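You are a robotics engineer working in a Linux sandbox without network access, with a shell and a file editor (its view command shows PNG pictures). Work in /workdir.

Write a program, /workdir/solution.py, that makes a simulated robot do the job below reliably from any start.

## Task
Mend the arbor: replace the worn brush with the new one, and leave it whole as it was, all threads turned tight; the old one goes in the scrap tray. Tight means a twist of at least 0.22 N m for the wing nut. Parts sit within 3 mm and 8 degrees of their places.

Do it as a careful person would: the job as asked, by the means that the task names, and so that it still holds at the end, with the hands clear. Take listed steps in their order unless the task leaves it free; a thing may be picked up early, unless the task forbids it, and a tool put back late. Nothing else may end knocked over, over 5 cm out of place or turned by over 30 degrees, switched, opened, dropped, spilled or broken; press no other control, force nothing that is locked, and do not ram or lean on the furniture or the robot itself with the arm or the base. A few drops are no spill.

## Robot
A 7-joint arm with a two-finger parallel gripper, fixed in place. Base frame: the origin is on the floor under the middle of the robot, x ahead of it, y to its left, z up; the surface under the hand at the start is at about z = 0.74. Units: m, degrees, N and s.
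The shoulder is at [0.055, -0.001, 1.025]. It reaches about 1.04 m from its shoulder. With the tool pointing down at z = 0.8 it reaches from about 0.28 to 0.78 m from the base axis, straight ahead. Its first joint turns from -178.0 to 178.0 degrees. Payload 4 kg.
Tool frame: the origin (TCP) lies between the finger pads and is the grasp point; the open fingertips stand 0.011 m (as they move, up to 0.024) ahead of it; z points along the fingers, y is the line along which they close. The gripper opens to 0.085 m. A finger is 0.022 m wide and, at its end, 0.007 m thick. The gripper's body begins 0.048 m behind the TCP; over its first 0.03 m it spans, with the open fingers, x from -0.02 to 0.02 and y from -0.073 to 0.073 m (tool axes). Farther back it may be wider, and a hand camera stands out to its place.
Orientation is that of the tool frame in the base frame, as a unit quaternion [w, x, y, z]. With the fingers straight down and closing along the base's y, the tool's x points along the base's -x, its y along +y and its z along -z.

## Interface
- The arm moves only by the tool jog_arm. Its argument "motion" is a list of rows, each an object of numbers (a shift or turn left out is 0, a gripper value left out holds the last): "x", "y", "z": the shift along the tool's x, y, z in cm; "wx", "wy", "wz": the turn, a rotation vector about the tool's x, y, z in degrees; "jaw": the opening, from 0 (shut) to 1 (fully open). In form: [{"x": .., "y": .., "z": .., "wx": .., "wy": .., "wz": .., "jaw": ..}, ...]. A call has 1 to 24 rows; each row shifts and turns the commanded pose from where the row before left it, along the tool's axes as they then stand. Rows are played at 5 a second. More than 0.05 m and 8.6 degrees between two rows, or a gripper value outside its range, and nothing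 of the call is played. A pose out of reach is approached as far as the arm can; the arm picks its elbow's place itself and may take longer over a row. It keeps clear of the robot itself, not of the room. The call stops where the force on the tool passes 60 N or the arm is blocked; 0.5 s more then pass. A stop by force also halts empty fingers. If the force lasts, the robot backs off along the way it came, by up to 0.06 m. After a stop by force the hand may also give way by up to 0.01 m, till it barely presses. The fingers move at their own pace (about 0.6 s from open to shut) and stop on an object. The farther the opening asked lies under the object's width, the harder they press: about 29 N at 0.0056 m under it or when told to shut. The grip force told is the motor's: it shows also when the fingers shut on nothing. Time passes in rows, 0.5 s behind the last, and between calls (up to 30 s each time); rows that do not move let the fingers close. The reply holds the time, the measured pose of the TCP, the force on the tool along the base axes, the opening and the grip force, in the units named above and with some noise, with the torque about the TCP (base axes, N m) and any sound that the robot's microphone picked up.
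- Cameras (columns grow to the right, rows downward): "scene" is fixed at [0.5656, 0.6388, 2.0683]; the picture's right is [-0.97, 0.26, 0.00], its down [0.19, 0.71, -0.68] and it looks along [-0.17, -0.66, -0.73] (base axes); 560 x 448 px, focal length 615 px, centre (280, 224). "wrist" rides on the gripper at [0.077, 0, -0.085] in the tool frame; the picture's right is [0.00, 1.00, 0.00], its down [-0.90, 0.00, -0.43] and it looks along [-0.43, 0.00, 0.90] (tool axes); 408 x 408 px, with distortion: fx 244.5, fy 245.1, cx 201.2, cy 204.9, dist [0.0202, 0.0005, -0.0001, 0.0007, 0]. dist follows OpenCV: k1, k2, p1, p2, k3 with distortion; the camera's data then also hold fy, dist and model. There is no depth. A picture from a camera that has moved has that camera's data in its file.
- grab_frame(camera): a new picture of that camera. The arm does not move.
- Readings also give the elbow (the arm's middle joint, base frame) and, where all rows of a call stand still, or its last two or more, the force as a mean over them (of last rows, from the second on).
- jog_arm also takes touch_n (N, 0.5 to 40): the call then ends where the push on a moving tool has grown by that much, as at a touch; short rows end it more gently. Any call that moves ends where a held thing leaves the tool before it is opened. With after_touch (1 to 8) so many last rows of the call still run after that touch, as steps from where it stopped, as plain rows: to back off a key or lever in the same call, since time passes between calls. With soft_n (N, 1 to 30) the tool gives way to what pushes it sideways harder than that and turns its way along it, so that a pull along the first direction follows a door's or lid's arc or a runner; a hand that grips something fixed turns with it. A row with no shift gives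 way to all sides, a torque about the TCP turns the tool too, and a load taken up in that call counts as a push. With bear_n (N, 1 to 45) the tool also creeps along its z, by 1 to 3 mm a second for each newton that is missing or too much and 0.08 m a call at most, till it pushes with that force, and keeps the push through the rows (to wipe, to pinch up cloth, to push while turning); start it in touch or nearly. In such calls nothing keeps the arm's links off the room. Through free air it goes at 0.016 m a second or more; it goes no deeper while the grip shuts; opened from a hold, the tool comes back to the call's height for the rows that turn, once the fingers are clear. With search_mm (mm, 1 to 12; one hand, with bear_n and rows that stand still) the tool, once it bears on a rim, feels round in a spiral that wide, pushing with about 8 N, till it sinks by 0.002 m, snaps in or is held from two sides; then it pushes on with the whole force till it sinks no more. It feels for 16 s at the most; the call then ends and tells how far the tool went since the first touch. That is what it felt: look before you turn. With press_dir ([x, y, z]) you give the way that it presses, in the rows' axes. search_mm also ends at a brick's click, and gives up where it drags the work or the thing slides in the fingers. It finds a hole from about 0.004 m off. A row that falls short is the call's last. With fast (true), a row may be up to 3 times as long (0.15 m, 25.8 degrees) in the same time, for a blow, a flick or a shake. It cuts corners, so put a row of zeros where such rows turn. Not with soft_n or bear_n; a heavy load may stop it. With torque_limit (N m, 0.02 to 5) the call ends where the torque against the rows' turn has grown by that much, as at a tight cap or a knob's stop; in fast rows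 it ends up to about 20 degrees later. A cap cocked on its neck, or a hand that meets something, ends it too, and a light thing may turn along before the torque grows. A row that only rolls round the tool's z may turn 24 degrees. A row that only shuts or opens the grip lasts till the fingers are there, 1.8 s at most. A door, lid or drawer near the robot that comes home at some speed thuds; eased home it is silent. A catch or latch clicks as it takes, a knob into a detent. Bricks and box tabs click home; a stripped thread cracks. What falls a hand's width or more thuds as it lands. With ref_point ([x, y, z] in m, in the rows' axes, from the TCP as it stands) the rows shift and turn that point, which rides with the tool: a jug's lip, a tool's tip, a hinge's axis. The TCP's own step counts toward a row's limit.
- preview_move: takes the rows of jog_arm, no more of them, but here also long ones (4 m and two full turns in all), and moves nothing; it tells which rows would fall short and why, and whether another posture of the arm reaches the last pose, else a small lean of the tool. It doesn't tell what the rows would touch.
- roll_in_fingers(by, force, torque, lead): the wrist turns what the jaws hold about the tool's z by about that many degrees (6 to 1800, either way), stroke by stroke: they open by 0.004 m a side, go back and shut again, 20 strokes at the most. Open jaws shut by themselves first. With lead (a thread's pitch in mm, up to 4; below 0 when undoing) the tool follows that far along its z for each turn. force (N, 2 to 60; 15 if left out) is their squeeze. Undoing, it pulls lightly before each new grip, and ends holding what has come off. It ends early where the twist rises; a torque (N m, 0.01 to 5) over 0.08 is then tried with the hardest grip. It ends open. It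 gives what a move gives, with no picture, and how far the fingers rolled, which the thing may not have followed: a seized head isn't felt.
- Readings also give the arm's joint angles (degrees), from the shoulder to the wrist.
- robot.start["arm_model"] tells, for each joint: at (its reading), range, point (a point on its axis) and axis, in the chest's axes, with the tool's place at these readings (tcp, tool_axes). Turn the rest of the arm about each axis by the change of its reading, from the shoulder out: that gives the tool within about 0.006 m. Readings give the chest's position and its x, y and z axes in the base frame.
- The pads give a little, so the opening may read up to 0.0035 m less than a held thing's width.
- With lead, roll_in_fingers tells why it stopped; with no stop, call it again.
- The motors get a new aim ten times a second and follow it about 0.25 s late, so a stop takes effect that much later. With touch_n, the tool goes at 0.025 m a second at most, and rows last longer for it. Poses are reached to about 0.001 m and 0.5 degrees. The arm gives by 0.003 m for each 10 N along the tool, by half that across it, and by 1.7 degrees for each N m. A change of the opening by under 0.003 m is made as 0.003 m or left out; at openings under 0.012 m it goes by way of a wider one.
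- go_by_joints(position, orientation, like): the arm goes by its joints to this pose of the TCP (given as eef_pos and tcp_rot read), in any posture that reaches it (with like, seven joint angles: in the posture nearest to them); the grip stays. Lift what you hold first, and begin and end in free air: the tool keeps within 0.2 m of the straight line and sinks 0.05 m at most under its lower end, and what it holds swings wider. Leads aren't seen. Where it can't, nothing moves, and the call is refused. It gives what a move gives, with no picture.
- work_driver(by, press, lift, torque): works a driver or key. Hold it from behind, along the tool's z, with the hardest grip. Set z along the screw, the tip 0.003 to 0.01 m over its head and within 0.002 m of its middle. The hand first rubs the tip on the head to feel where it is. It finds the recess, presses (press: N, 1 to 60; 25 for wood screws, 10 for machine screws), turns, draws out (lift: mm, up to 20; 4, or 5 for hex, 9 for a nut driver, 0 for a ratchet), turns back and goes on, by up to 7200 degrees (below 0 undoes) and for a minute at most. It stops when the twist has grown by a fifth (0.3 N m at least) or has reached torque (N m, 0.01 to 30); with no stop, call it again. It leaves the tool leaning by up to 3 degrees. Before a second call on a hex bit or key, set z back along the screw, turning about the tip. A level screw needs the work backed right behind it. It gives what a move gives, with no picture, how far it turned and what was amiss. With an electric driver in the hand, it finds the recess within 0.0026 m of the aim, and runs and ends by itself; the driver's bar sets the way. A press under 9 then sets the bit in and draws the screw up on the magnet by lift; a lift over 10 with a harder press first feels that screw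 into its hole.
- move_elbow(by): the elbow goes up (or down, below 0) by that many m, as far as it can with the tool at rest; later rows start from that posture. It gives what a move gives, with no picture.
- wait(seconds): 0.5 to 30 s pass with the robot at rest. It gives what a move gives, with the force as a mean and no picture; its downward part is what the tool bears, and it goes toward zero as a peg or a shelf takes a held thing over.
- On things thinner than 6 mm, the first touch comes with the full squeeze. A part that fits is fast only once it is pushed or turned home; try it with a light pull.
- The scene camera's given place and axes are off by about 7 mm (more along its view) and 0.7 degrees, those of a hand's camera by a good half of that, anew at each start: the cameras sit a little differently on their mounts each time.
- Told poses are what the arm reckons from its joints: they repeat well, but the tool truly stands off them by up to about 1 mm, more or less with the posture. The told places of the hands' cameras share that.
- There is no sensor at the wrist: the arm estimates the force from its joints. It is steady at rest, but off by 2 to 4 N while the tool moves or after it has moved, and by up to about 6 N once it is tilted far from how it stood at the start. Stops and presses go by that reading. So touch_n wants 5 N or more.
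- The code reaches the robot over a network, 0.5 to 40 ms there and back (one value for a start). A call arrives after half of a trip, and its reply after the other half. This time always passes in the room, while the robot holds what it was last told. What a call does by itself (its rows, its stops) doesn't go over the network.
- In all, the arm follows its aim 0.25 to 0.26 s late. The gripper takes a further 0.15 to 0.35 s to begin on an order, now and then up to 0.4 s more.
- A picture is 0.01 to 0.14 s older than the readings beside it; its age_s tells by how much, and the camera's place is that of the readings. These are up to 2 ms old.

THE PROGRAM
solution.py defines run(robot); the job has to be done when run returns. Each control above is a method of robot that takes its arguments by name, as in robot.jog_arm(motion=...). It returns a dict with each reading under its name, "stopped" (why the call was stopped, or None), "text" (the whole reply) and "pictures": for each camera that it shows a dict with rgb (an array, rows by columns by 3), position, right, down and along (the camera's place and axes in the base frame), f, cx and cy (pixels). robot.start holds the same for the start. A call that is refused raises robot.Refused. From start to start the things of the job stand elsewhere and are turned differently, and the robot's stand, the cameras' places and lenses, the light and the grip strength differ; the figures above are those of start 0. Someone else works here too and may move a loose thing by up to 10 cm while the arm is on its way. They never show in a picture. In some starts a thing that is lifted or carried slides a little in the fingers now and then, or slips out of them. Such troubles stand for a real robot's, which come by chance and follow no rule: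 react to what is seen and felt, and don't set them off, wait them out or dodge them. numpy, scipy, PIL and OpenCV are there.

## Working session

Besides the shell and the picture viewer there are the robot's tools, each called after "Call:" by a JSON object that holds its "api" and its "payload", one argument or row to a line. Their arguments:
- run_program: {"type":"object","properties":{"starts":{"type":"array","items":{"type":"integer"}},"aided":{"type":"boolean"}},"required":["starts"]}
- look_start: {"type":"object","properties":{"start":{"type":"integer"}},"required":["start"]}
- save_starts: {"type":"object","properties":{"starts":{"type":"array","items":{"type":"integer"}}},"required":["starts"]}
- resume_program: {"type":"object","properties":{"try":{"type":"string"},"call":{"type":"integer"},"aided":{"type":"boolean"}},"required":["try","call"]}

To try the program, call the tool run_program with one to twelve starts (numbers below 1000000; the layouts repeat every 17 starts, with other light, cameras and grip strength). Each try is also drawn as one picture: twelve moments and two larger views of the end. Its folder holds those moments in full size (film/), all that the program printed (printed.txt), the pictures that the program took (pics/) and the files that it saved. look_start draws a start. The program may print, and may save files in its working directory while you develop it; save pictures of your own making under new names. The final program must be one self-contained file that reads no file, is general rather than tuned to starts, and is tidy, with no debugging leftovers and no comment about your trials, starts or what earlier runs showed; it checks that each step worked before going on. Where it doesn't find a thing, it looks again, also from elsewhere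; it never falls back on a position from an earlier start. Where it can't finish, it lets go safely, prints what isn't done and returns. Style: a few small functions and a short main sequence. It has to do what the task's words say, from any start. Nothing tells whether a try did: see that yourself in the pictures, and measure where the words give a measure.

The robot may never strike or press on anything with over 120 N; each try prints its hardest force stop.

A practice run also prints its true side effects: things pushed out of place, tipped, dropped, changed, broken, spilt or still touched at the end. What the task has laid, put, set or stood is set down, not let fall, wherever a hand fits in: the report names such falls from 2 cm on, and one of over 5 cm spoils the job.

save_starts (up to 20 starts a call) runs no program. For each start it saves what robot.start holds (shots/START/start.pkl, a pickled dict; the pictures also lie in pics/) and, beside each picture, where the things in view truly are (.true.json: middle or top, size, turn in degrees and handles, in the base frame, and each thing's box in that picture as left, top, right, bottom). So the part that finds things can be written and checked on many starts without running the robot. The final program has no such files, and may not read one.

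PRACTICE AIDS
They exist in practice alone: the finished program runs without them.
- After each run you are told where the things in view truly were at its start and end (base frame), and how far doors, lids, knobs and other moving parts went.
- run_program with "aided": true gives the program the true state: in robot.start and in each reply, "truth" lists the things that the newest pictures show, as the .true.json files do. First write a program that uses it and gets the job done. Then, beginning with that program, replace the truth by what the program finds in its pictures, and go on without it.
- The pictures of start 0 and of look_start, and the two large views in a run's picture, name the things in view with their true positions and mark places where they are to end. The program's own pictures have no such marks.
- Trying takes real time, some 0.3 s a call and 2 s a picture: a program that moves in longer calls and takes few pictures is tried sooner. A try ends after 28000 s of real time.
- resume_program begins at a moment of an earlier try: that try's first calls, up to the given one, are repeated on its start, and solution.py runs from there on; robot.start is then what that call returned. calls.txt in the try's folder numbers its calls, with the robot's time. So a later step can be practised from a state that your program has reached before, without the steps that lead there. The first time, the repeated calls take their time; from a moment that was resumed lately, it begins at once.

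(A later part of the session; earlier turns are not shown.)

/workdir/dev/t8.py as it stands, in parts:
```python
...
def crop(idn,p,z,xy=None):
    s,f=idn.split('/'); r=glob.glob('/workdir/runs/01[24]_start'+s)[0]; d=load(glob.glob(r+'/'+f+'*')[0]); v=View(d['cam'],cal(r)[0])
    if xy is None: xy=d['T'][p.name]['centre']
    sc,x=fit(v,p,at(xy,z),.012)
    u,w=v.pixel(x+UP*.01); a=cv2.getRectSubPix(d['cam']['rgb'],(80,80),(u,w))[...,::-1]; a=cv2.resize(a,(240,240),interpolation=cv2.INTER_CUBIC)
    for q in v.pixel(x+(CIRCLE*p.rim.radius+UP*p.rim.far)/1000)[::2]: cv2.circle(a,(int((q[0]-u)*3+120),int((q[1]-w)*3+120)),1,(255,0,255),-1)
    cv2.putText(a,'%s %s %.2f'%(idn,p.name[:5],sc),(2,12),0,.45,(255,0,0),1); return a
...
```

Call:
{"api": "run_program", "payload": {
  "starts": [114,115,116,117,118,2001,3002,4003,5004,6005,7006,8007]
}}

```text
start 114: the program ran to its end; ended at 648 s after 413 calls; force stops 0; side effects: none; picture: runs/023_start114/film.png
truly, at the start (base frame, m): arbor vise middle [0.52, -0.43, 0.804], turned -98.0 degrees; new brush middle [0.675, -0.204, 0.757], turned 85.0 degrees; brass brush middle [0.522, -0.422, 0.846], turned -98.0 degrees; clamp washer middle [0.522, -0.422, 0.855], turned -98.0 degrees; wing nut middle [0.522, -0.422, 0.868], turned -98.0 degrees; worn brush middle [0.522, -0.422, 0.834], turned -98.0 degrees; scrap tray top [0.297, -0.49, 0.744], turned -152.0 degrees
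truly, at the end (base frame, m): arbor vise middle [0.521, -0.43, 0.804], turned -98.0 degrees; new brush middle [0.522, -0.423, 0.834], turned 108.0 degrees; brass brush middle [0.522, -0.422, 0.846], turned -28.0 degrees; clamp washer middle [0.522, -0.422, 0.855], turned -112.0 degrees; wing nut middle [0.522, -0.422, 0.868], turned -3.0 degrees; worn brush middle [0.297, -0.49, 0.75], turned -118.0 degrees; scrap tray top [0.297, -0.49, 0.744], turned -152.0 degrees; leaflet middle [0.682, -0.594, 0.873], turned -132.0 degrees; scrap tray middle [0.297, -0.49, 0.757], turned -152.0 degrees; peg board middle [0.672, -0.24, 0.752], turned -140.0 degrees
The new brush is on the arbor, the wing nut is tight and the worn brush is in the scrap tray.

start 115: the program ran to its end; ended at 643 s after 411 calls; force stops 0; side effects: none; picture: runs/023_start115/film.png
truly, at the start (base frame, m): arbor vise middle [0.548, 0.011, 0.804], turned -57.0 degrees; new brush middle [0.616, 0.224, 0.757], turned -23.0 degrees; brass brush middle [0.543, 0.018, 0.846], turned -57.0 degrees; clamp washer middle [0.543, 0.018, 0.855], turned -57.0 degrees; wing nut middle [0.543, 0.018, 0.868], turned -57.0 degrees; worn brush middle [0.543, 0.018, 0.834], turned -57.0 degrees; scrap tray top [0.493, -0.195, 0.744], turned -68.0 degrees; scrap tray middle [0.493, -0.195, 0.757], turned -68.0 degrees
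truly, at the end (base frame, m): arbor vise middle [0.547, 0.011, 0.804], turned -56.0 degrees; new brush middle [0.543, 0.018, 0.834], turned -22.0 degrees; brass brush middle [0.542, 0.017, 0.846], turned 54.0 degrees; clamp washer middle [0.542, 0.017, 0.855], turned -39.0 degrees; wing nut middle [0.543, 0.018, 0.868], turned 86.0 degrees; worn brush middle [0.492, -0.193, 0.75], turned -37.0 degrees; scrap tray top [0.493, -0.195, 0.744], turned -68.0 degrees; leaflet middle [0.802, 0.015, 0.873], turned -90.0 degrees; scrap tray middle [0.493, -0.195, 0.757], turned -68.0 degrees; peg board middle [0.573, 0.263, 0.752], turned -86.0 degrees
The new brush is on the arbor, the wing nut is tight and the worn brush is in the scrap tray.

start 116: the program ran to its end; ended at 627 s after 405 calls; force stops 0; side effects: none; picture: runs/023_start116/film.png
truly, at the start (base frame, m): arbor vise middle [0.523, -0.445, 0.804], turned -105.0 degrees; new brush middle [0.599, -0.302, 0.757], turned 64.0 degrees; brass brush middle [0.525, -0.437, 0.846], turned -105.0 degrees; clamp washer middle [0.525, -0.437, 0.855], turned -105.0 degrees; wing nut middle [0.525, -0.437, 0.868], turned -105.0 degrees; worn brush middle [0.525, -0.437, 0.834], turned -105.0 degrees; scrap tray top [0.34, -0.615, 0.744], turned -150.0 degrees
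truly, at the end (base frame, m): arbor vise middle [0.523, -0.445, 0.804], turned -105.0 degrees; new brush middle [0.526, -0.437, 0.834], turned -50.0 degrees; brass brush middle [0.525, -0.437, 0.846], turned -105.0 degrees; clamp washer middle [0.525, -0.437, 0.855], turned -113.0 degrees; wing nut middle [0.525, -0.437, 0.868], turned -48.0 degrees; worn brush middle [0.341, -0.615, 0.75], turned -122.0 degrees; scrap tray top [0.34, -0.615, 0.744], turned -150.0 degrees; leaflet middle [0.719, -0.627, 0.873], turned -135.0 degrees; peg board middle [0.716, -0.293, 0.752], turned -128.0 degrees; scrap tray middle [0.34, -0.615, 0.757], turned -150.0 degrees
truly, parts that move: card tray right outer wall turns from 90 (shut) to 0 (open) degrees: 0 at the start, 0 to 0 on the way, 0 at the end
The new brush is on the arbor, the wing nut is tight and the worn brush is in the scrap tray.

start 117: the program ran to its end; ended at 653 s after 422 calls; force stops 0; side effects: none; picture: runs/023_start117/film.png
truly, at the start (base frame, m): arbor vise middle [0.383, -0.166, 0.804], turned -25.0 degrees; new brush middle [0.599, 0.006, 0.755], turned 157.0 degrees; brass brush middle [0.376, -0.162, 0.846], turned -25.0 degrees; clamp washer middle [0.376, -0.162, 0.855], turned -25.0 degrees; wing nut middle [0.376, -0.162, 0.868], turned -25.0 degrees; worn brush middle [0.376, -0.162, 0.834], turned -25.0 degrees; scrap tray top [0.469, -0.36, 0.744], turned -86.0 degrees; scrap tray middle [0.469, -0.36, 0.757], turned -86.0 degrees
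truly, at the end (base frame, m): arbor vise middle [0.384, -0.166, 0.804], turned -25.0 degrees; new brush middle [0.377, -0.163, 0.834], turned 109.0 degrees; brass brush middle [0.376, -0.163, 0.846], turned -15.0 degrees; clamp washer middle [0.376, -0.163, 0.855], turned 55.0 degrees; wing nut middle [0.376, -0.162, 0.868], turned 26.0 degrees; worn brush middle [0.468, -0.36, 0.75], turned 6.0 degrees; scrap tray top [0.469, -0.36, 0.744], turned -86.0 degrees; scrap tray middle [0.469, -0.36, 0.757], turned -86.0 degrees; peg board middle [0.565, 0.098, 0.752], turned -92.0 degrees
truly, parts that move: card tray right outer wall turns from 90 (shut) to 0 (open) degrees: 0 at the start, 0 to 0 on the way, 0 at the end; card tray right inner wall turns from 90 (shut) to 0 (open) degrees: -0 at the start, -0 to -0 on the way, -0 at the end
the brass brush did not come along; 7 attempts left
The new brush is on the arbor, the wing nut is tight and the worn brush is in the scrap tray.

start 118: the program ran to its end; ended at 645 s after 416 calls; force stops 0; side effects: none; picture: runs/023_start118/film.png
truly, at the start (base frame, m): arbor vise middle [0.394, -0.583, 0.804], turned -174.0 degrees; new brush middle [0.56, -0.391, 0.755], turned -125.0 degrees; brass brush middle [0.402, -0.582, 0.846], turned -174.0 degrees; clamp washer middle [0.402, -0.582, 0.855], turned -174.0 degrees; wing nut middle [0.402, -0.582, 0.868], turned -174.0 degrees; worn brush middle [0.402, -0.582, 0.834], turned -174.0 degrees; scrap tray top [0.162, -0.699, 0.744], turned -169.0 degrees
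truly, at the end (base frame, m): arbor vise middle [0.394, -0.583, 0.804], turned -174.0 degrees; new brush middle [0.402, -0.582, 0.834], turned -174.0 degrees; brass brush middle [0.402, -0.582, 0.846], turned -95.0 degrees; clamp washer middle [0.402, -0.582, 0.855], turned -15.0 degrees; wing nut middle [0.402, -0.582, 0.868], turned 168.0 degrees; worn brush middle [0.164, -0.699, 0.75], turned 166.0 degrees; scrap tray top [0.162, -0.699, 0.744], turned -169.0 degrees; leaflet middle [0.545, -0.727, 0.873], turned -135.0 degrees; peg board middle [0.542, -0.393, 0.752], turned -136.0 degrees; scrap tray middle [0.162, -0.699, 0.757], turned -169.0 degrees
the new brush has moved; 7 attempts left
The new brush is on the arbor, the wing nut is tight and the worn brush is in the scrap tray.

start 2001: the program ran to its end; ended at 631 s after 411 calls; force stops 0; side effects: none; picture: runs/023_start2001/film.png
truly, at the start (base frame, m): arbor vise middle [0.52, -0.43, 0.804], turned -98.0 degrees; new brush middle [0.675, -0.204, 0.757], turned 85.0 degrees; brass brush middle [0.522, -0.422, 0.846], turned -98.0 degrees; clamp washer middle [0.522, -0.422, 0.855], turned -98.0 degrees; wing nut middle [0.522, -0.422, 0.868], turned -98.0 degrees; worn brush middle [0.522, -0.422, 0.834], turned -98.0 degrees; scrap tray top [0.297, -0.49, 0.744], turned -152.0 degrees; scrap tray middle [0.297, -0.49, 0.757], turned -152.0 degrees
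truly, at the end (base frame, m): arbor vise middle [0.52, -0.43, 0.804], turned -98.0 degrees; new brush middle [0.521, -0.422, 0.834], turned 66.0 degrees; brass brush middle [0.521, -0.422, 0.846], turned -128.0 degrees; clamp washer middle [0.521, -0.422, 0.855], turned -41.0 degrees; wing nut middle [0.522, -0.422, 0.868], turned -2.0 degrees; worn brush middle [0.298, -0.489, 0.75], turned -117.0 degrees; scrap tray top [0.297, -0.49, 0.744], turned -152.0 degrees; leaflet middle [0.682, -0.594, 0.873], turned -132.0 degrees; scrap tray middle [0.297, -0.49, 0.757], turned -152.0 degrees; peg board middle [0.672, -0.24, 0.752], turned -140.0 degrees
The new brush is on the arbor, the wing nut is tight and the worn brush is in the scrap tray.

start 3002: the program ran to its end; ended at 659 s after 412 calls; force stops 0; side effects: none; picture: runs/023_start3002/film.png
truly, at the start (base frame, m): arbor vise middle [0.482, -0.406, 0.804], turned -91.0 degrees; new brush middle [0.704, -0.272, 0.755], turned 141.0 degrees; brass brush middle [0.482, -0.398, 0.846], turned -91.0 degrees; clamp washer middle [0.482, -0.398, 0.855], turned -91.0 degrees; wing nut middle [0.482, -0.398, 0.868], turned -91.0 degrees; worn brush middle [0.482, -0.398, 0.834], turned -91.0 degrees; scrap tray top [0.321, -0.603, 0.744], turned -131.0 degrees
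truly, at the end (base frame, m): arbor vise middle [0.482, -0.406, 0.804], turned -91.0 degrees; new brush middle [0.482, -0.398, 0.834], turned 170.0 degrees; brass brush middle [0.482, -0.398, 0.846], turned -90.0 degrees; clamp washer middle [0.482, -0.398, 0.855], turned -140.0 degrees; wing nut middle [0.482, -0.398, 0.868], turned 70.0 degrees; worn brush middle [0.321, -0.605, 0.75], turned -89.0 degrees; scrap tray top [0.321, -0.603, 0.744], turned -131.0 degrees; leaflet middle [0.615, -0.7, 0.873], turned -125.0 degrees; scrap tray middle [0.321, -0.603, 0.757], turned -131.0 degrees; peg board middle [0.743, -0.27, 0.752], turned -130.0 degrees
something is in the way under the brass brush; 7 attempts left
The new brush is on the arbor, the wing nut is tight and the worn brush is in the scrap tray.

start 4003: the program ran to its end; ended at 669 s after 427 calls; force stops 0; side effects: none; picture: runs/023_start4003/film.png
truly, at the start (base frame, m): arbor vise middle [0.43, -0.413, 0.804], turned -121.0 degrees; new brush middle [0.625, -0.245, 0.755], turned 127.0 degrees; brass brush middle [0.434, -0.406, 0.846], turned -121.0 degrees; clamp washer middle [0.434, -0.406, 0.855], turned -121.0 degrees; wing nut middle [0.434, -0.406, 0.868], turned -121.0 degrees; worn brush middle [0.434, -0.406, 0.834], turned -121.0 degrees; scrap tray top [0.25, -0.536, 0.744], turned -137.0 degrees
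truly, at the end (base frame, m): arbor vise middle [0.43, -0.413, 0.804], turned -120.0 degrees; new brush middle [0.434, -0.406, 0.834], turned 103.0 degrees; brass brush middle [0.434, -0.406, 0.846], turned -102.0 degrees; clamp washer middle [0.434, -0.406, 0.855], turned -130.0 degrees; wing nut middle [0.434, -0.406, 0.868], turned 29.0 degrees; worn brush middle [0.25, -0.534, 0.75], turned -122.0 degrees; scrap tray top [0.25, -0.536, 0.744], turned -137.0 degrees; scrap tray middle [0.25, -0.536, 0.757], turned -137.0 degrees; leaflet middle [0.614, -0.654, 0.873], turned -135.0 degrees; peg board middle [0.67, -0.261, 0.752], turned -141.0 degrees
the wing nut has moved; 7 attempts left
The new brush is on the arbor, the wing nut is tight and the worn brush is in the scrap tray.

start 5004: the program ran to its end; ended at 660 s after 424 calls; force stops 0; side effects: none; picture: runs/023_start5004/film.png
truly, at the start (base frame, m): arbor vise middle [0.575, -0.037, 0.804], turned -67.0 degrees; new brush middle [0.508, 0.199, 0.755], turned -42.0 degrees; brass brush middle [0.572, -0.03, 0.846], turned -67.0 degrees; clamp washer middle [0.572, -0.03, 0.855], turned -67.0 degrees; wing nut middle [0.572, -0.03, 0.868], turned -67.0 degrees; worn brush middle [0.572, -0.03, 0.834], turned -67.0 degrees; scrap tray top [0.479, -0.257, 0.744], turned -59.0 degrees; peg board middle [0.547, 0.2, 0.752], turned -94.0 degrees
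truly, at the end (base frame, m): arbor vise middle [0.575, -0.037, 0.804], turned -67.0 degrees; new brush middle [0.572, -0.03, 0.834], turned -6.0 degrees; brass brush middle [0.572, -0.03, 0.846], turned -25.0 degrees; clamp washer middle [0.573, -0.03, 0.855], turned -66.0 degrees; wing nut middle [0.572, -0.03, 0.868], turned 82.0 degrees; worn brush middle [0.479, -0.258, 0.75], turned -31.0 degrees; scrap tray top [0.479, -0.257, 0.744], turned -59.0 degrees; leaflet middle [0.787, -0.144, 0.873], turned -89.0 degrees; peg board middle [0.547, 0.2, 0.752], turned -94.0 degrees; scrap tray middle [0.479, -0.257, 0.757], turned -59.0 degrees
the new brush has moved; 7 attempts left
The new brush is on the arbor, the wing nut is tight and the worn brush is in the scrap tray.

start 6005: the program ran to its end; ended at 634 s after 414 calls; force stops 0; side effects: none; picture: runs/023_start6005/film.png
truly, at the start (base frame, m): arbor vise middle [0.272, -0.406, 0.804], turned -145.0 degrees; new brush middle [0.559, -0.298, 0.755], turned 40.0 degrees; brass brush middle [0.279, -0.401, 0.846], turned -145.0 degrees; clamp washer middle [0.279, -0.401, 0.855], turned -145.0 degrees; wing nut middle [0.279, -0.401, 0.868], turned -145.0 degrees; worn brush middle [0.279, -0.401, 0.834], turned -145.0 degrees; scrap tray top [0.197, -0.636, 0.744], turned -148.0 degrees; peg board middle [0.568, -0.342, 0.752], turned -140.0 degrees; scrap tray middle [0.197, -0.636, 0.757], turned -148.0 degrees
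truly, at the end (base frame, m): arbor vise middle [0.272, -0.406, 0.804], turned -144.0 degrees; new brush middle [0.279, -0.402, 0.834], turned -2.0 degrees; brass brush middle [0.279, -0.402, 0.846], turned -103.0 degrees; clamp washer middle [0.279, -0.402, 0.855], turned 161.0 degrees; wing nut middle [0.279, -0.401, 0.868], turned -159.0 degrees; worn brush middle [0.196, -0.636, 0.75], turned -140.0 degrees; scrap tray top [0.197, -0.636, 0.744], turned -148.0 degrees; scrap tray middle [0.197, -0.636, 0.757], turned -148.0 degrees; peg board middle [0.568, -0.342, 0.752], turned -140.0 degrees
the new brush has moved; 7 attempts left
The new brush is on the arbor, the wing nut is tight and the worn brush is in the scrap tray.

start 7006: the program ran to its end; ended at 679 s after 429 calls; force stops 0; side effects: none; picture: runs/023_start7006/film.png
truly, at the start (base frame, m): arbor vise middle [0.198, -0.373, 0.804], turned -106.0 degrees; new brush middle [0.505, -0.269, 0.755], turned 93.0 degrees; brass brush middle [0.2, -0.365, 0.846], turned -106.0 degrees; clamp washer middle [0.2, -0.365, 0.855], turned -106.0 degrees; wing nut middle [0.2, -0.365, 0.868], turned -106.0 degrees; worn brush middle [0.2, -0.365, 0.834], turned -106.0 degrees; scrap tray top [0.26, -0.555, 0.744], turned -118.0 degrees
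truly, at the end (base frame, m): arbor vise middle [0.198, -0.373, 0.804], turned -106.0 degrees; new brush middle [0.201, -0.365, 0.834], turned 15.0 degrees; brass brush middle [0.2, -0.365, 0.846], turned -46.0 degrees; clamp washer middle [0.2, -0.365, 0.855], turned -57.0 degrees; wing nut middle [0.2, -0.365, 0.868], turned -26.0 degrees; worn brush middle [0.259, -0.555, 0.75], turned -66.0 degrees; scrap tray top [0.26, -0.555, 0.744], turned -118.0 degrees; scrap tray middle [0.26, -0.555, 0.757], turned -118.0 degrees
the wing nut did not come along; 7 attempts left
The new brush is on the arbor, the wing nut is tight and the worn brush is in the scrap tray.

start 8007: the program ran to its end; ended at 648 s after 418 calls; force stops 0; side effects: none; picture: runs/023_start8007/film.png
truly, at the start (base frame, m): arbor vise middle [0.399, -0.517, 0.804], turned -98.0 degrees; new brush middle [0.515, -0.287, 0.755], turned -153.0 degrees; brass brush middle [0.4, -0.509, 0.846], turned -98.0 degrees; clamp washer middle [0.4, -0.509, 0.855], turned -98.0 degrees; wing nut middle [0.4, -0.509, 0.868], turned -98.0 degrees; worn brush middle [0.4, -0.509, 0.834], turned -98.0 degrees; scrap tray top [0.144, -0.613, 0.744], turned -150.0 degrees; scrap tray middle [0.144, -0.613, 0.757], turned -150.0 degrees
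truly, at the end (base frame, m): arbor vise middle [0.399, -0.517, 0.804], turned -98.0 degrees; new brush middle [0.401, -0.51, 0.834], turned -121.0 degrees; brass brush middle [0.4, -0.509, 0.846], turned -24.0 degrees; clamp washer middle [0.4, -0.509, 0.855], turned -90.0 degrees; wing nut middle [0.4, -0.509, 0.868], turned -8.0 degrees; worn brush middle [0.145, -0.613, 0.75], turned -102.0 degrees; scrap tray top [0.144, -0.613, 0.744], turned -150.0 degrees; leaflet middle [0.542, -0.662, 0.873], turned -135.0 degrees; peg board middle [0.529, -0.328, 0.752], turned -139.0 degrees; scrap tray middle [0.144, -0.613, 0.757], turned -150.0 degrees
The new brush is on the arbor, the wing nut is tight and the worn brush is in the scrap tray.
```

```bash
cd /workdir && ls runs | tail -14 && ls runs/022_start105/pics | tail -6 && python3 - <<'EOF'
import glob
from PIL import Image, ImageDraw
runs=sorted(glob.glob('runs/022_*')+glob.glob('runs/023_*'))
W=260
im=Image.new('RGB',(W*6,W*((len(runs)+5)//6)))
for i,r in enumerate(runs):
    p=sorted(glob.glob(r+'/pics/*wrist*.png')+glob.glob(r+'/pics/*wrist*.jpg'))[-1]
    a=Image.open(p).convert('RGB').crop((110,90,290,270)).resize((W,W),Image.LANCZOS)
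    ImageDraw.Draw(a).text((4,4),r.split('_')[-1],fill=(255,255,0))
    im.paste(a,(W*(i%6),W*(i//6)))
im.save('dev/ends.png')
EOF
```

```text
022_start112
022_start113
023_start114
023_start115
023_start116
023_start117
023_start118
023_start2001
023_start3002
023_start4003
023_start5004
023_start6005
023_start7006
023_start8007
447_wrist.json
447_wrist.png
451_wrist.json
451_wrist.png
508_wrist.json
508_wrist.png
```

View /workdir/dev/ends.png

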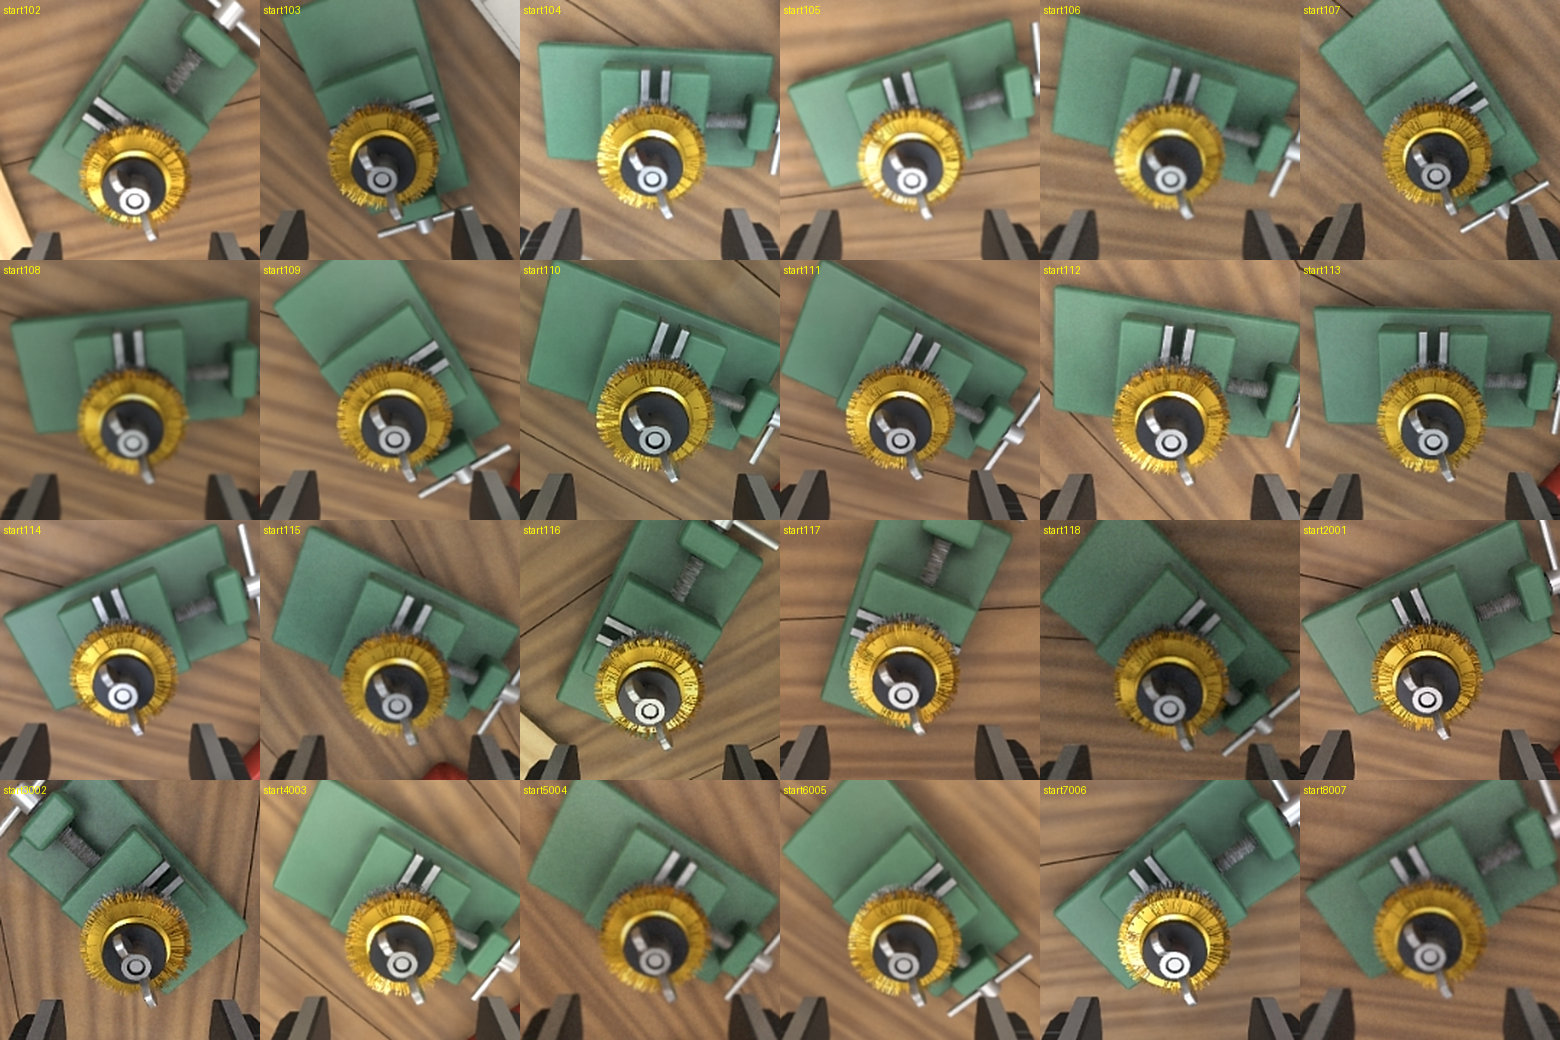

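```bash
cd /workdir && for r in 023_start7006 023_start117 023_start3002 023_start4003 022_start108; do echo == $r; cat runs/$r/printed.txt; grep -v -E '^[0-9]+ [0-9.]+ s (jog_arm|wait|grab_frame|go_by_joints)$' runs/$r/calls.txt | head; ls runs/$r/pics | grep png | tr '\n' ' ' ; echo; done
```

```text
== 023_start7006
the wing nut did not come along; 7 attempts left
The new brush is on the arbor, the wing nut is tight and the worn brush is in the scrap tray.
000_scene.png 000_wrist.png 006_wrist.png 009_wrist.png 013_wrist.png 016_wrist.png 020_wrist.png 023_wrist.png 028_wrist.png 031_wrist.png 035_wrist.png 039_wrist.png 044_wrist.png 049_wrist.png 063_wrist.png 068_wrist.png 071_wrist.png 076_wrist.png 081_wrist.png 164_wrist.png 168_wrist.png 171_wrist.png 176_wrist.png 180_wrist.png 192_wrist.png 197_wrist.png 200_wrist.png 204_wrist.png 208_wrist.png 220_wrist.png 225_wrist.png 228_wrist.png 232_wrist.png 236_wrist.png 243_wrist.png 251_wrist.png 256_wrist.png 259_wrist.png 262_wrist.png 266_wrist.png 271_wrist.png 277_wrist.png 280_wrist.png 289_wrist.png 293_wrist.png 296_wrist.png 301_wrist.png 305_wrist.png 311_wrist.png 314_wrist.png 323_wrist.png 327_wrist.png 330_wrist.png 335_wrist.png 339_wrist.png 345_wrist.png 348_wrist.png 355_wrist.png 359_wrist.png 362_wrist.png 366_wrist.png 370_wrist.png 378_wrist.png 382_wrist.png 386_wrist.png 393_wrist.png 396_wrist.png 406_wrist.png 410_wrist.png 414_wrist.png 418_wrist.png 477_wrist.png 
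== 023_start117
the brass brush did not come along; 7 attempts left
The new brush is on the arbor, the wing nut is tight and the worn brush is in the scrap tray.
000_scene.png 000_wrist.png 006_wrist.png 009_wrist.png 013_wrist.png 017_wrist.png 021_wrist.png 024_wrist.png 029_wrist.png 032_wrist.png 036_wrist.png 039_wrist.png 045_wrist.png 050_wrist.png 064_wrist.png 068_wrist.png 072_wrist.png 076_wrist.png 081_wrist.png 164_wrist.png 169_wrist.png 172_wrist.png 176_wrist.png 180_wrist.png 193_wrist.png 197_wrist.png 200_wrist.png 204_wrist.png 209_wrist.png 216_wrist.png 220_wrist.png 225_wrist.png 237_wrist.png 241_wrist.png 244_wrist.png 248_wrist.png 253_wrist.png 259_wrist.png 268_wrist.png 272_wrist.png 275_wrist.png 278_wrist.png 283_wrist.png 287_wrist.png 293_wrist.png 296_wrist.png 303_wrist.png 307_wrist.png 310_wrist.png 314_wrist.png 319_wrist.png 325_wrist.png 328_wrist.png 337_wrist.png 341_wrist.png 344_wrist.png 348_wrist.png 353_wrist.png 359_wrist.png 362_wrist.png 368_wrist.png 373_wrist.png 376_wrist.png 380_wrist.png 384_wrist.png 390_wrist.png 394_wrist.png 402_wrist.png 405_wrist.png 409_wrist.png 414_wrist.png 469_wrist.png 
== 023_start3002
something is in the way under the brass brush; 7 attempts left
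The new brush is on the arbor, the wing nut is tight and the worn brush is in the scrap tray.
000_scene.png 000_wrist.png 006_wrist.png 010_wrist.png 013_wrist.png 017_wrist.png 021_wrist.png 024_wrist.png 029_wrist.png 032_wrist.png 036_wrist.png 040_wrist.png 045_wrist.png 050_wrist.png 064_wrist.png 069_wrist.png 072_wrist.png 077_wrist.png 082_wrist.png 165_wrist.png 169_wrist.png 172_wrist.png 177_wrist.png 181_wrist.png 193_wrist.png 197_wrist.png 201_wrist.png 205_wrist.png 209_wrist.png 221_wrist.png 226_wrist.png 230_wrist.png 233_wrist.png 237_wrist.png 242_wrist.png 248_wrist.png 257_wrist.png 261_wrist.png 264_wrist.png 267_wrist.png 272_wrist.png 276_wrist.png 282_wrist.png 285_wrist.png 292_wrist.png 296_wrist.png 299_wrist.png 303_wrist.png 308_wrist.png 314_wrist.png 317_wrist.png 326_wrist.png 330_wrist.png 333_wrist.png 337_wrist.png 342_wrist.png 348_wrist.png 351_wrist.png 357_wrist.png 362_wrist.png 365_wrist.png 369_wrist.png 373_wrist.png 379_wrist.png 383_wrist.png 393_wrist.png 396_wrist.png 401_wrist.png 405_wrist.png 460_wrist.png 
== 023_start4003
the wing nut has moved; 7 attempts left
The new brush is on the arbor, the wing nut is tight and the worn brush is in the scrap tray.
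000_scene.png 000_wrist.png 007_wrist.png 011_wrist.png 014_wrist.png 018_wrist.png 022_wrist.png 025_wrist.png 030_wrist.png 033_wrist.png 037_wrist.png 041_wrist.png 046_wrist.png 051_wrist.png 065_wrist.png 069_wrist.png 073_wrist.png 078_wrist.png 082_wrist.png 165_wrist.png 170_wrist.png 173_wrist.png 177_wrist.png 181_wrist.png 194_wrist.png 198_wrist.png 201_wrist.png 205_wrist.png 210_wrist.png 222_wrist.png 226_wrist.png 229_wrist.png 233_wrist.png 238_wrist.png 244_wrist.png 253_wrist.png 257_wrist.png 260_wrist.png 263_wrist.png 268_wrist.png 272_wrist.png 278_wrist.png 281_wrist.png 290_wrist.png 294_wrist.png 297_wrist.png 302_wrist.png 306_wrist.png 312_wrist.png 315_wrist.png 324_wrist.png 328_wrist.png 331_wrist.png 336_wrist.png 340_wrist.png 346_wrist.png 349_wrist.png 356_wrist.png 360_wrist.png 363_wrist.png 367_wrist.png 371_wrist.png 374_wrist.png 379_wrist.png 383_wrist.png 389_wrist.png 392_wrist.png 401_wrist.png 404_wrist.png 408_wrist.png 412_wrist.png 474_wrist.png 
== 022_start108
the arm was stopped in row 1: the held thing left the tool; the commanded pose is now the measured one; 7 attempts left
The new brush is on the arbor, the wing nut is tight and the worn brush is in the scrap tray.
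000_scene.png 000_wrist.png 006_wrist.png 010_wrist.png 013_wrist.png 017_wrist.png 021_wrist.png 024_wrist.png 029_wrist.png 032_wrist.png 036_wrist.png 040_wrist.png 045_wrist.png 050_wrist.png 064_wrist.png 068_wrist.png 072_wrist.png 077_wrist.png 081_wrist.png 164_wrist.png 168_wrist.png 171_wrist.png 176_wrist.png 180_wrist.png 192_wrist.png 196_wrist.png 200_wrist.png 204_wrist.png 208_wrist.png 220_wrist.png 224_wrist.png 228_wrist.png 232_wrist.png 236_wrist.png 243_wrist.png 251_wrist.png 255_wrist.png 259_wrist.png 262_wrist.png 266_wrist.png 270_wrist.png 279_wrist.png 283_wrist.png 288_wrist.png 294_wrist.png 297_wrist.png 304_wrist.png 308_wrist.png 311_wrist.png 315_wrist.png 319_wrist.png 326_wrist.png 329_wrist.png 337_wrist.png 342_wrist.png 345_wrist.png 349_wrist.png 353_wrist.png 360_wrist.png 363_wrist.png 369_wrist.png 373_wrist.png 376_wrist.png 381_wrist.png 385_wrist.png 391_wrist.png 394_wrist.png 405_wrist.png 408_wrist.png 412_wrist.png 416_wrist.png 478_wrist.png 
```

```bash
cd /workdir && python3 - <<'EOF'
from PIL import Image, ImageDraw
rows={'023_start7006':[362,366,370,378,382,386],'023_start117':[200,204,209,216,220,225],'023_start3002':[197,201,205,209,221,226],'022_start108':[262,266,270,279,283,288],'023_start4003':[363,367,371,374,379,383]}
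W=272
im=Image.new('RGB',(W*6,W*len(rows)))
for j,(r,ns) in enumerate(rows.items()):
    for i,n in enumerate(ns):
        a=Image.open(f'runs/{r}/pics/{n:03d}_wrist.png').convert('RGB').resize((W,W),Image.LANCZOS)
        ImageDraw.Draw(a).text((4,4),f'{r[9:]} {n}',fill=(255,255,0))
        im.paste(a,(W*i,W*j))
im.save('dev/mishaps.png')
EOF
```

```text
(no output)
```

View /workdir/dev/mishaps.png

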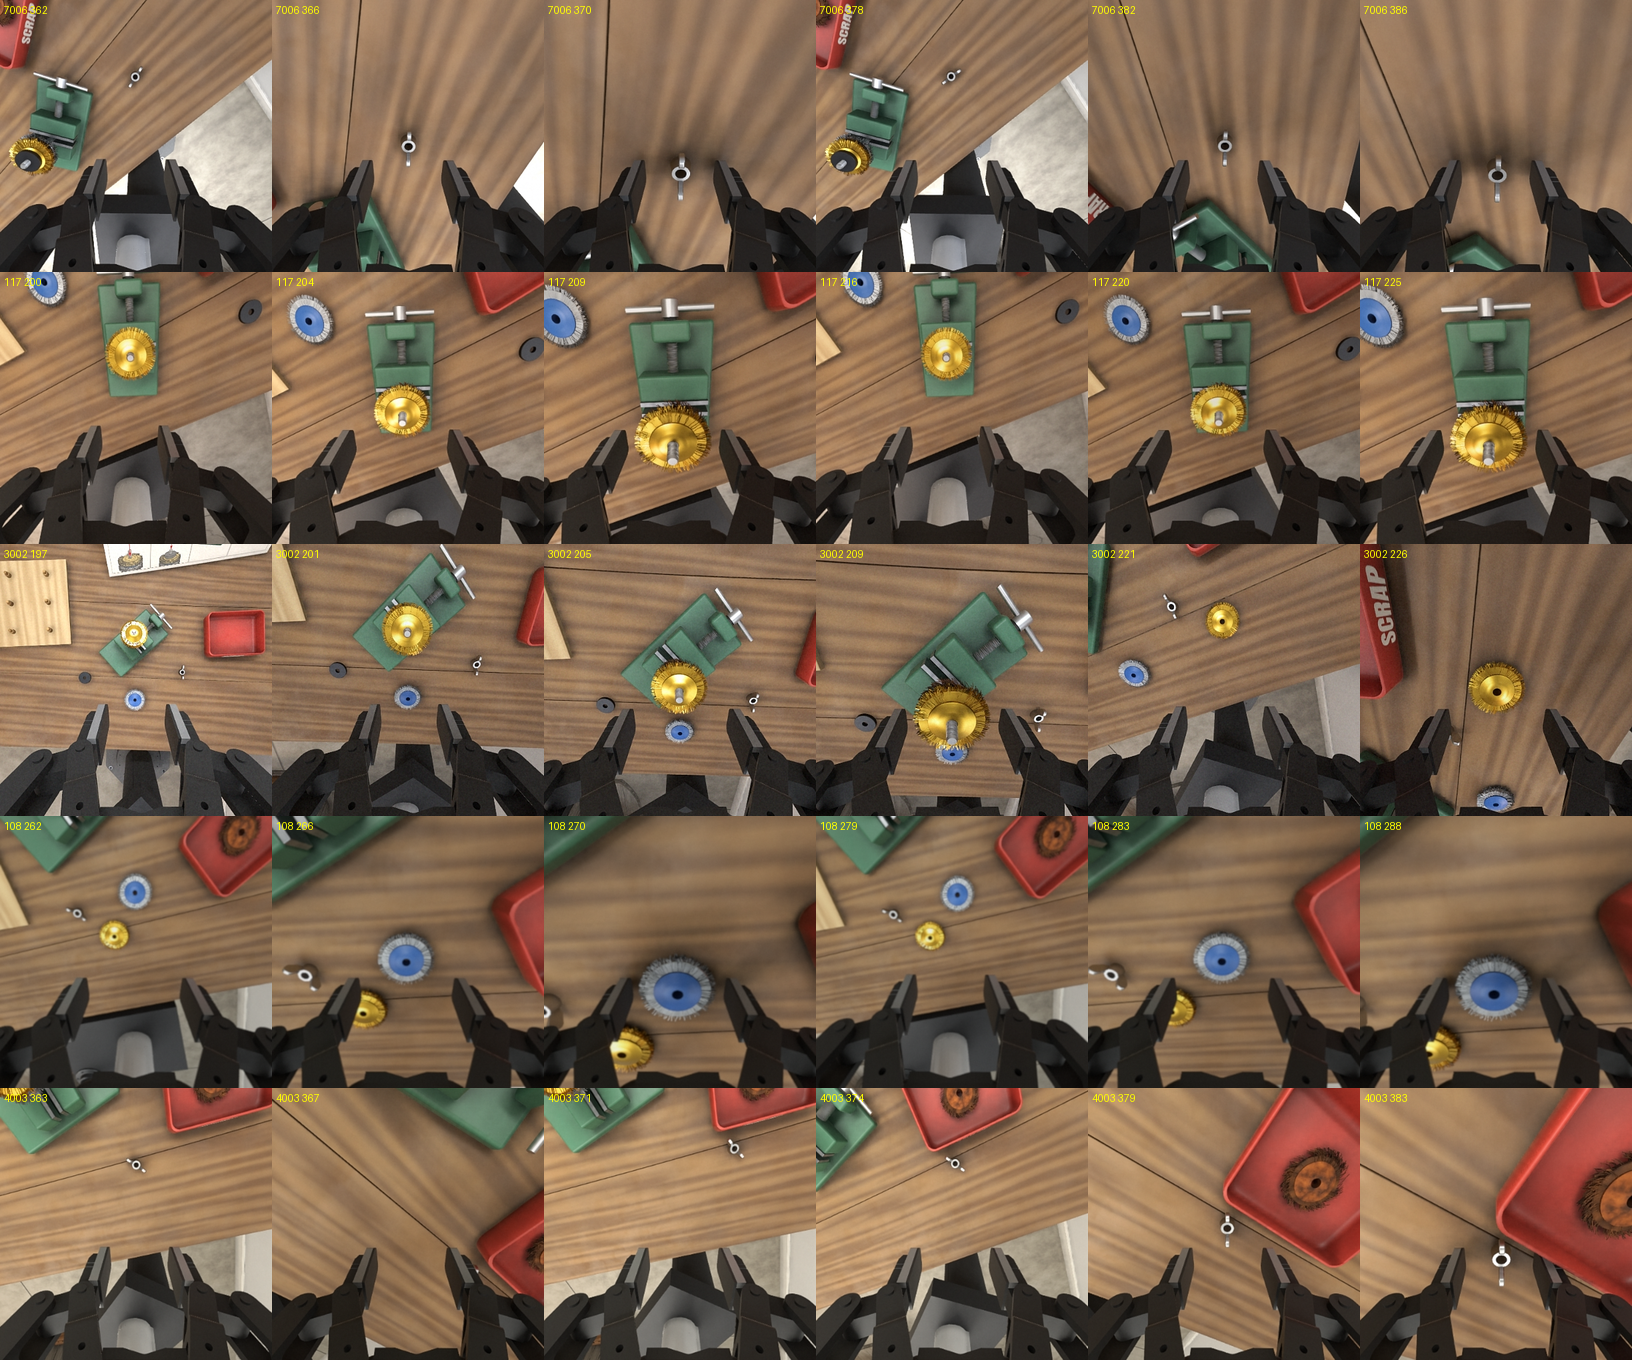

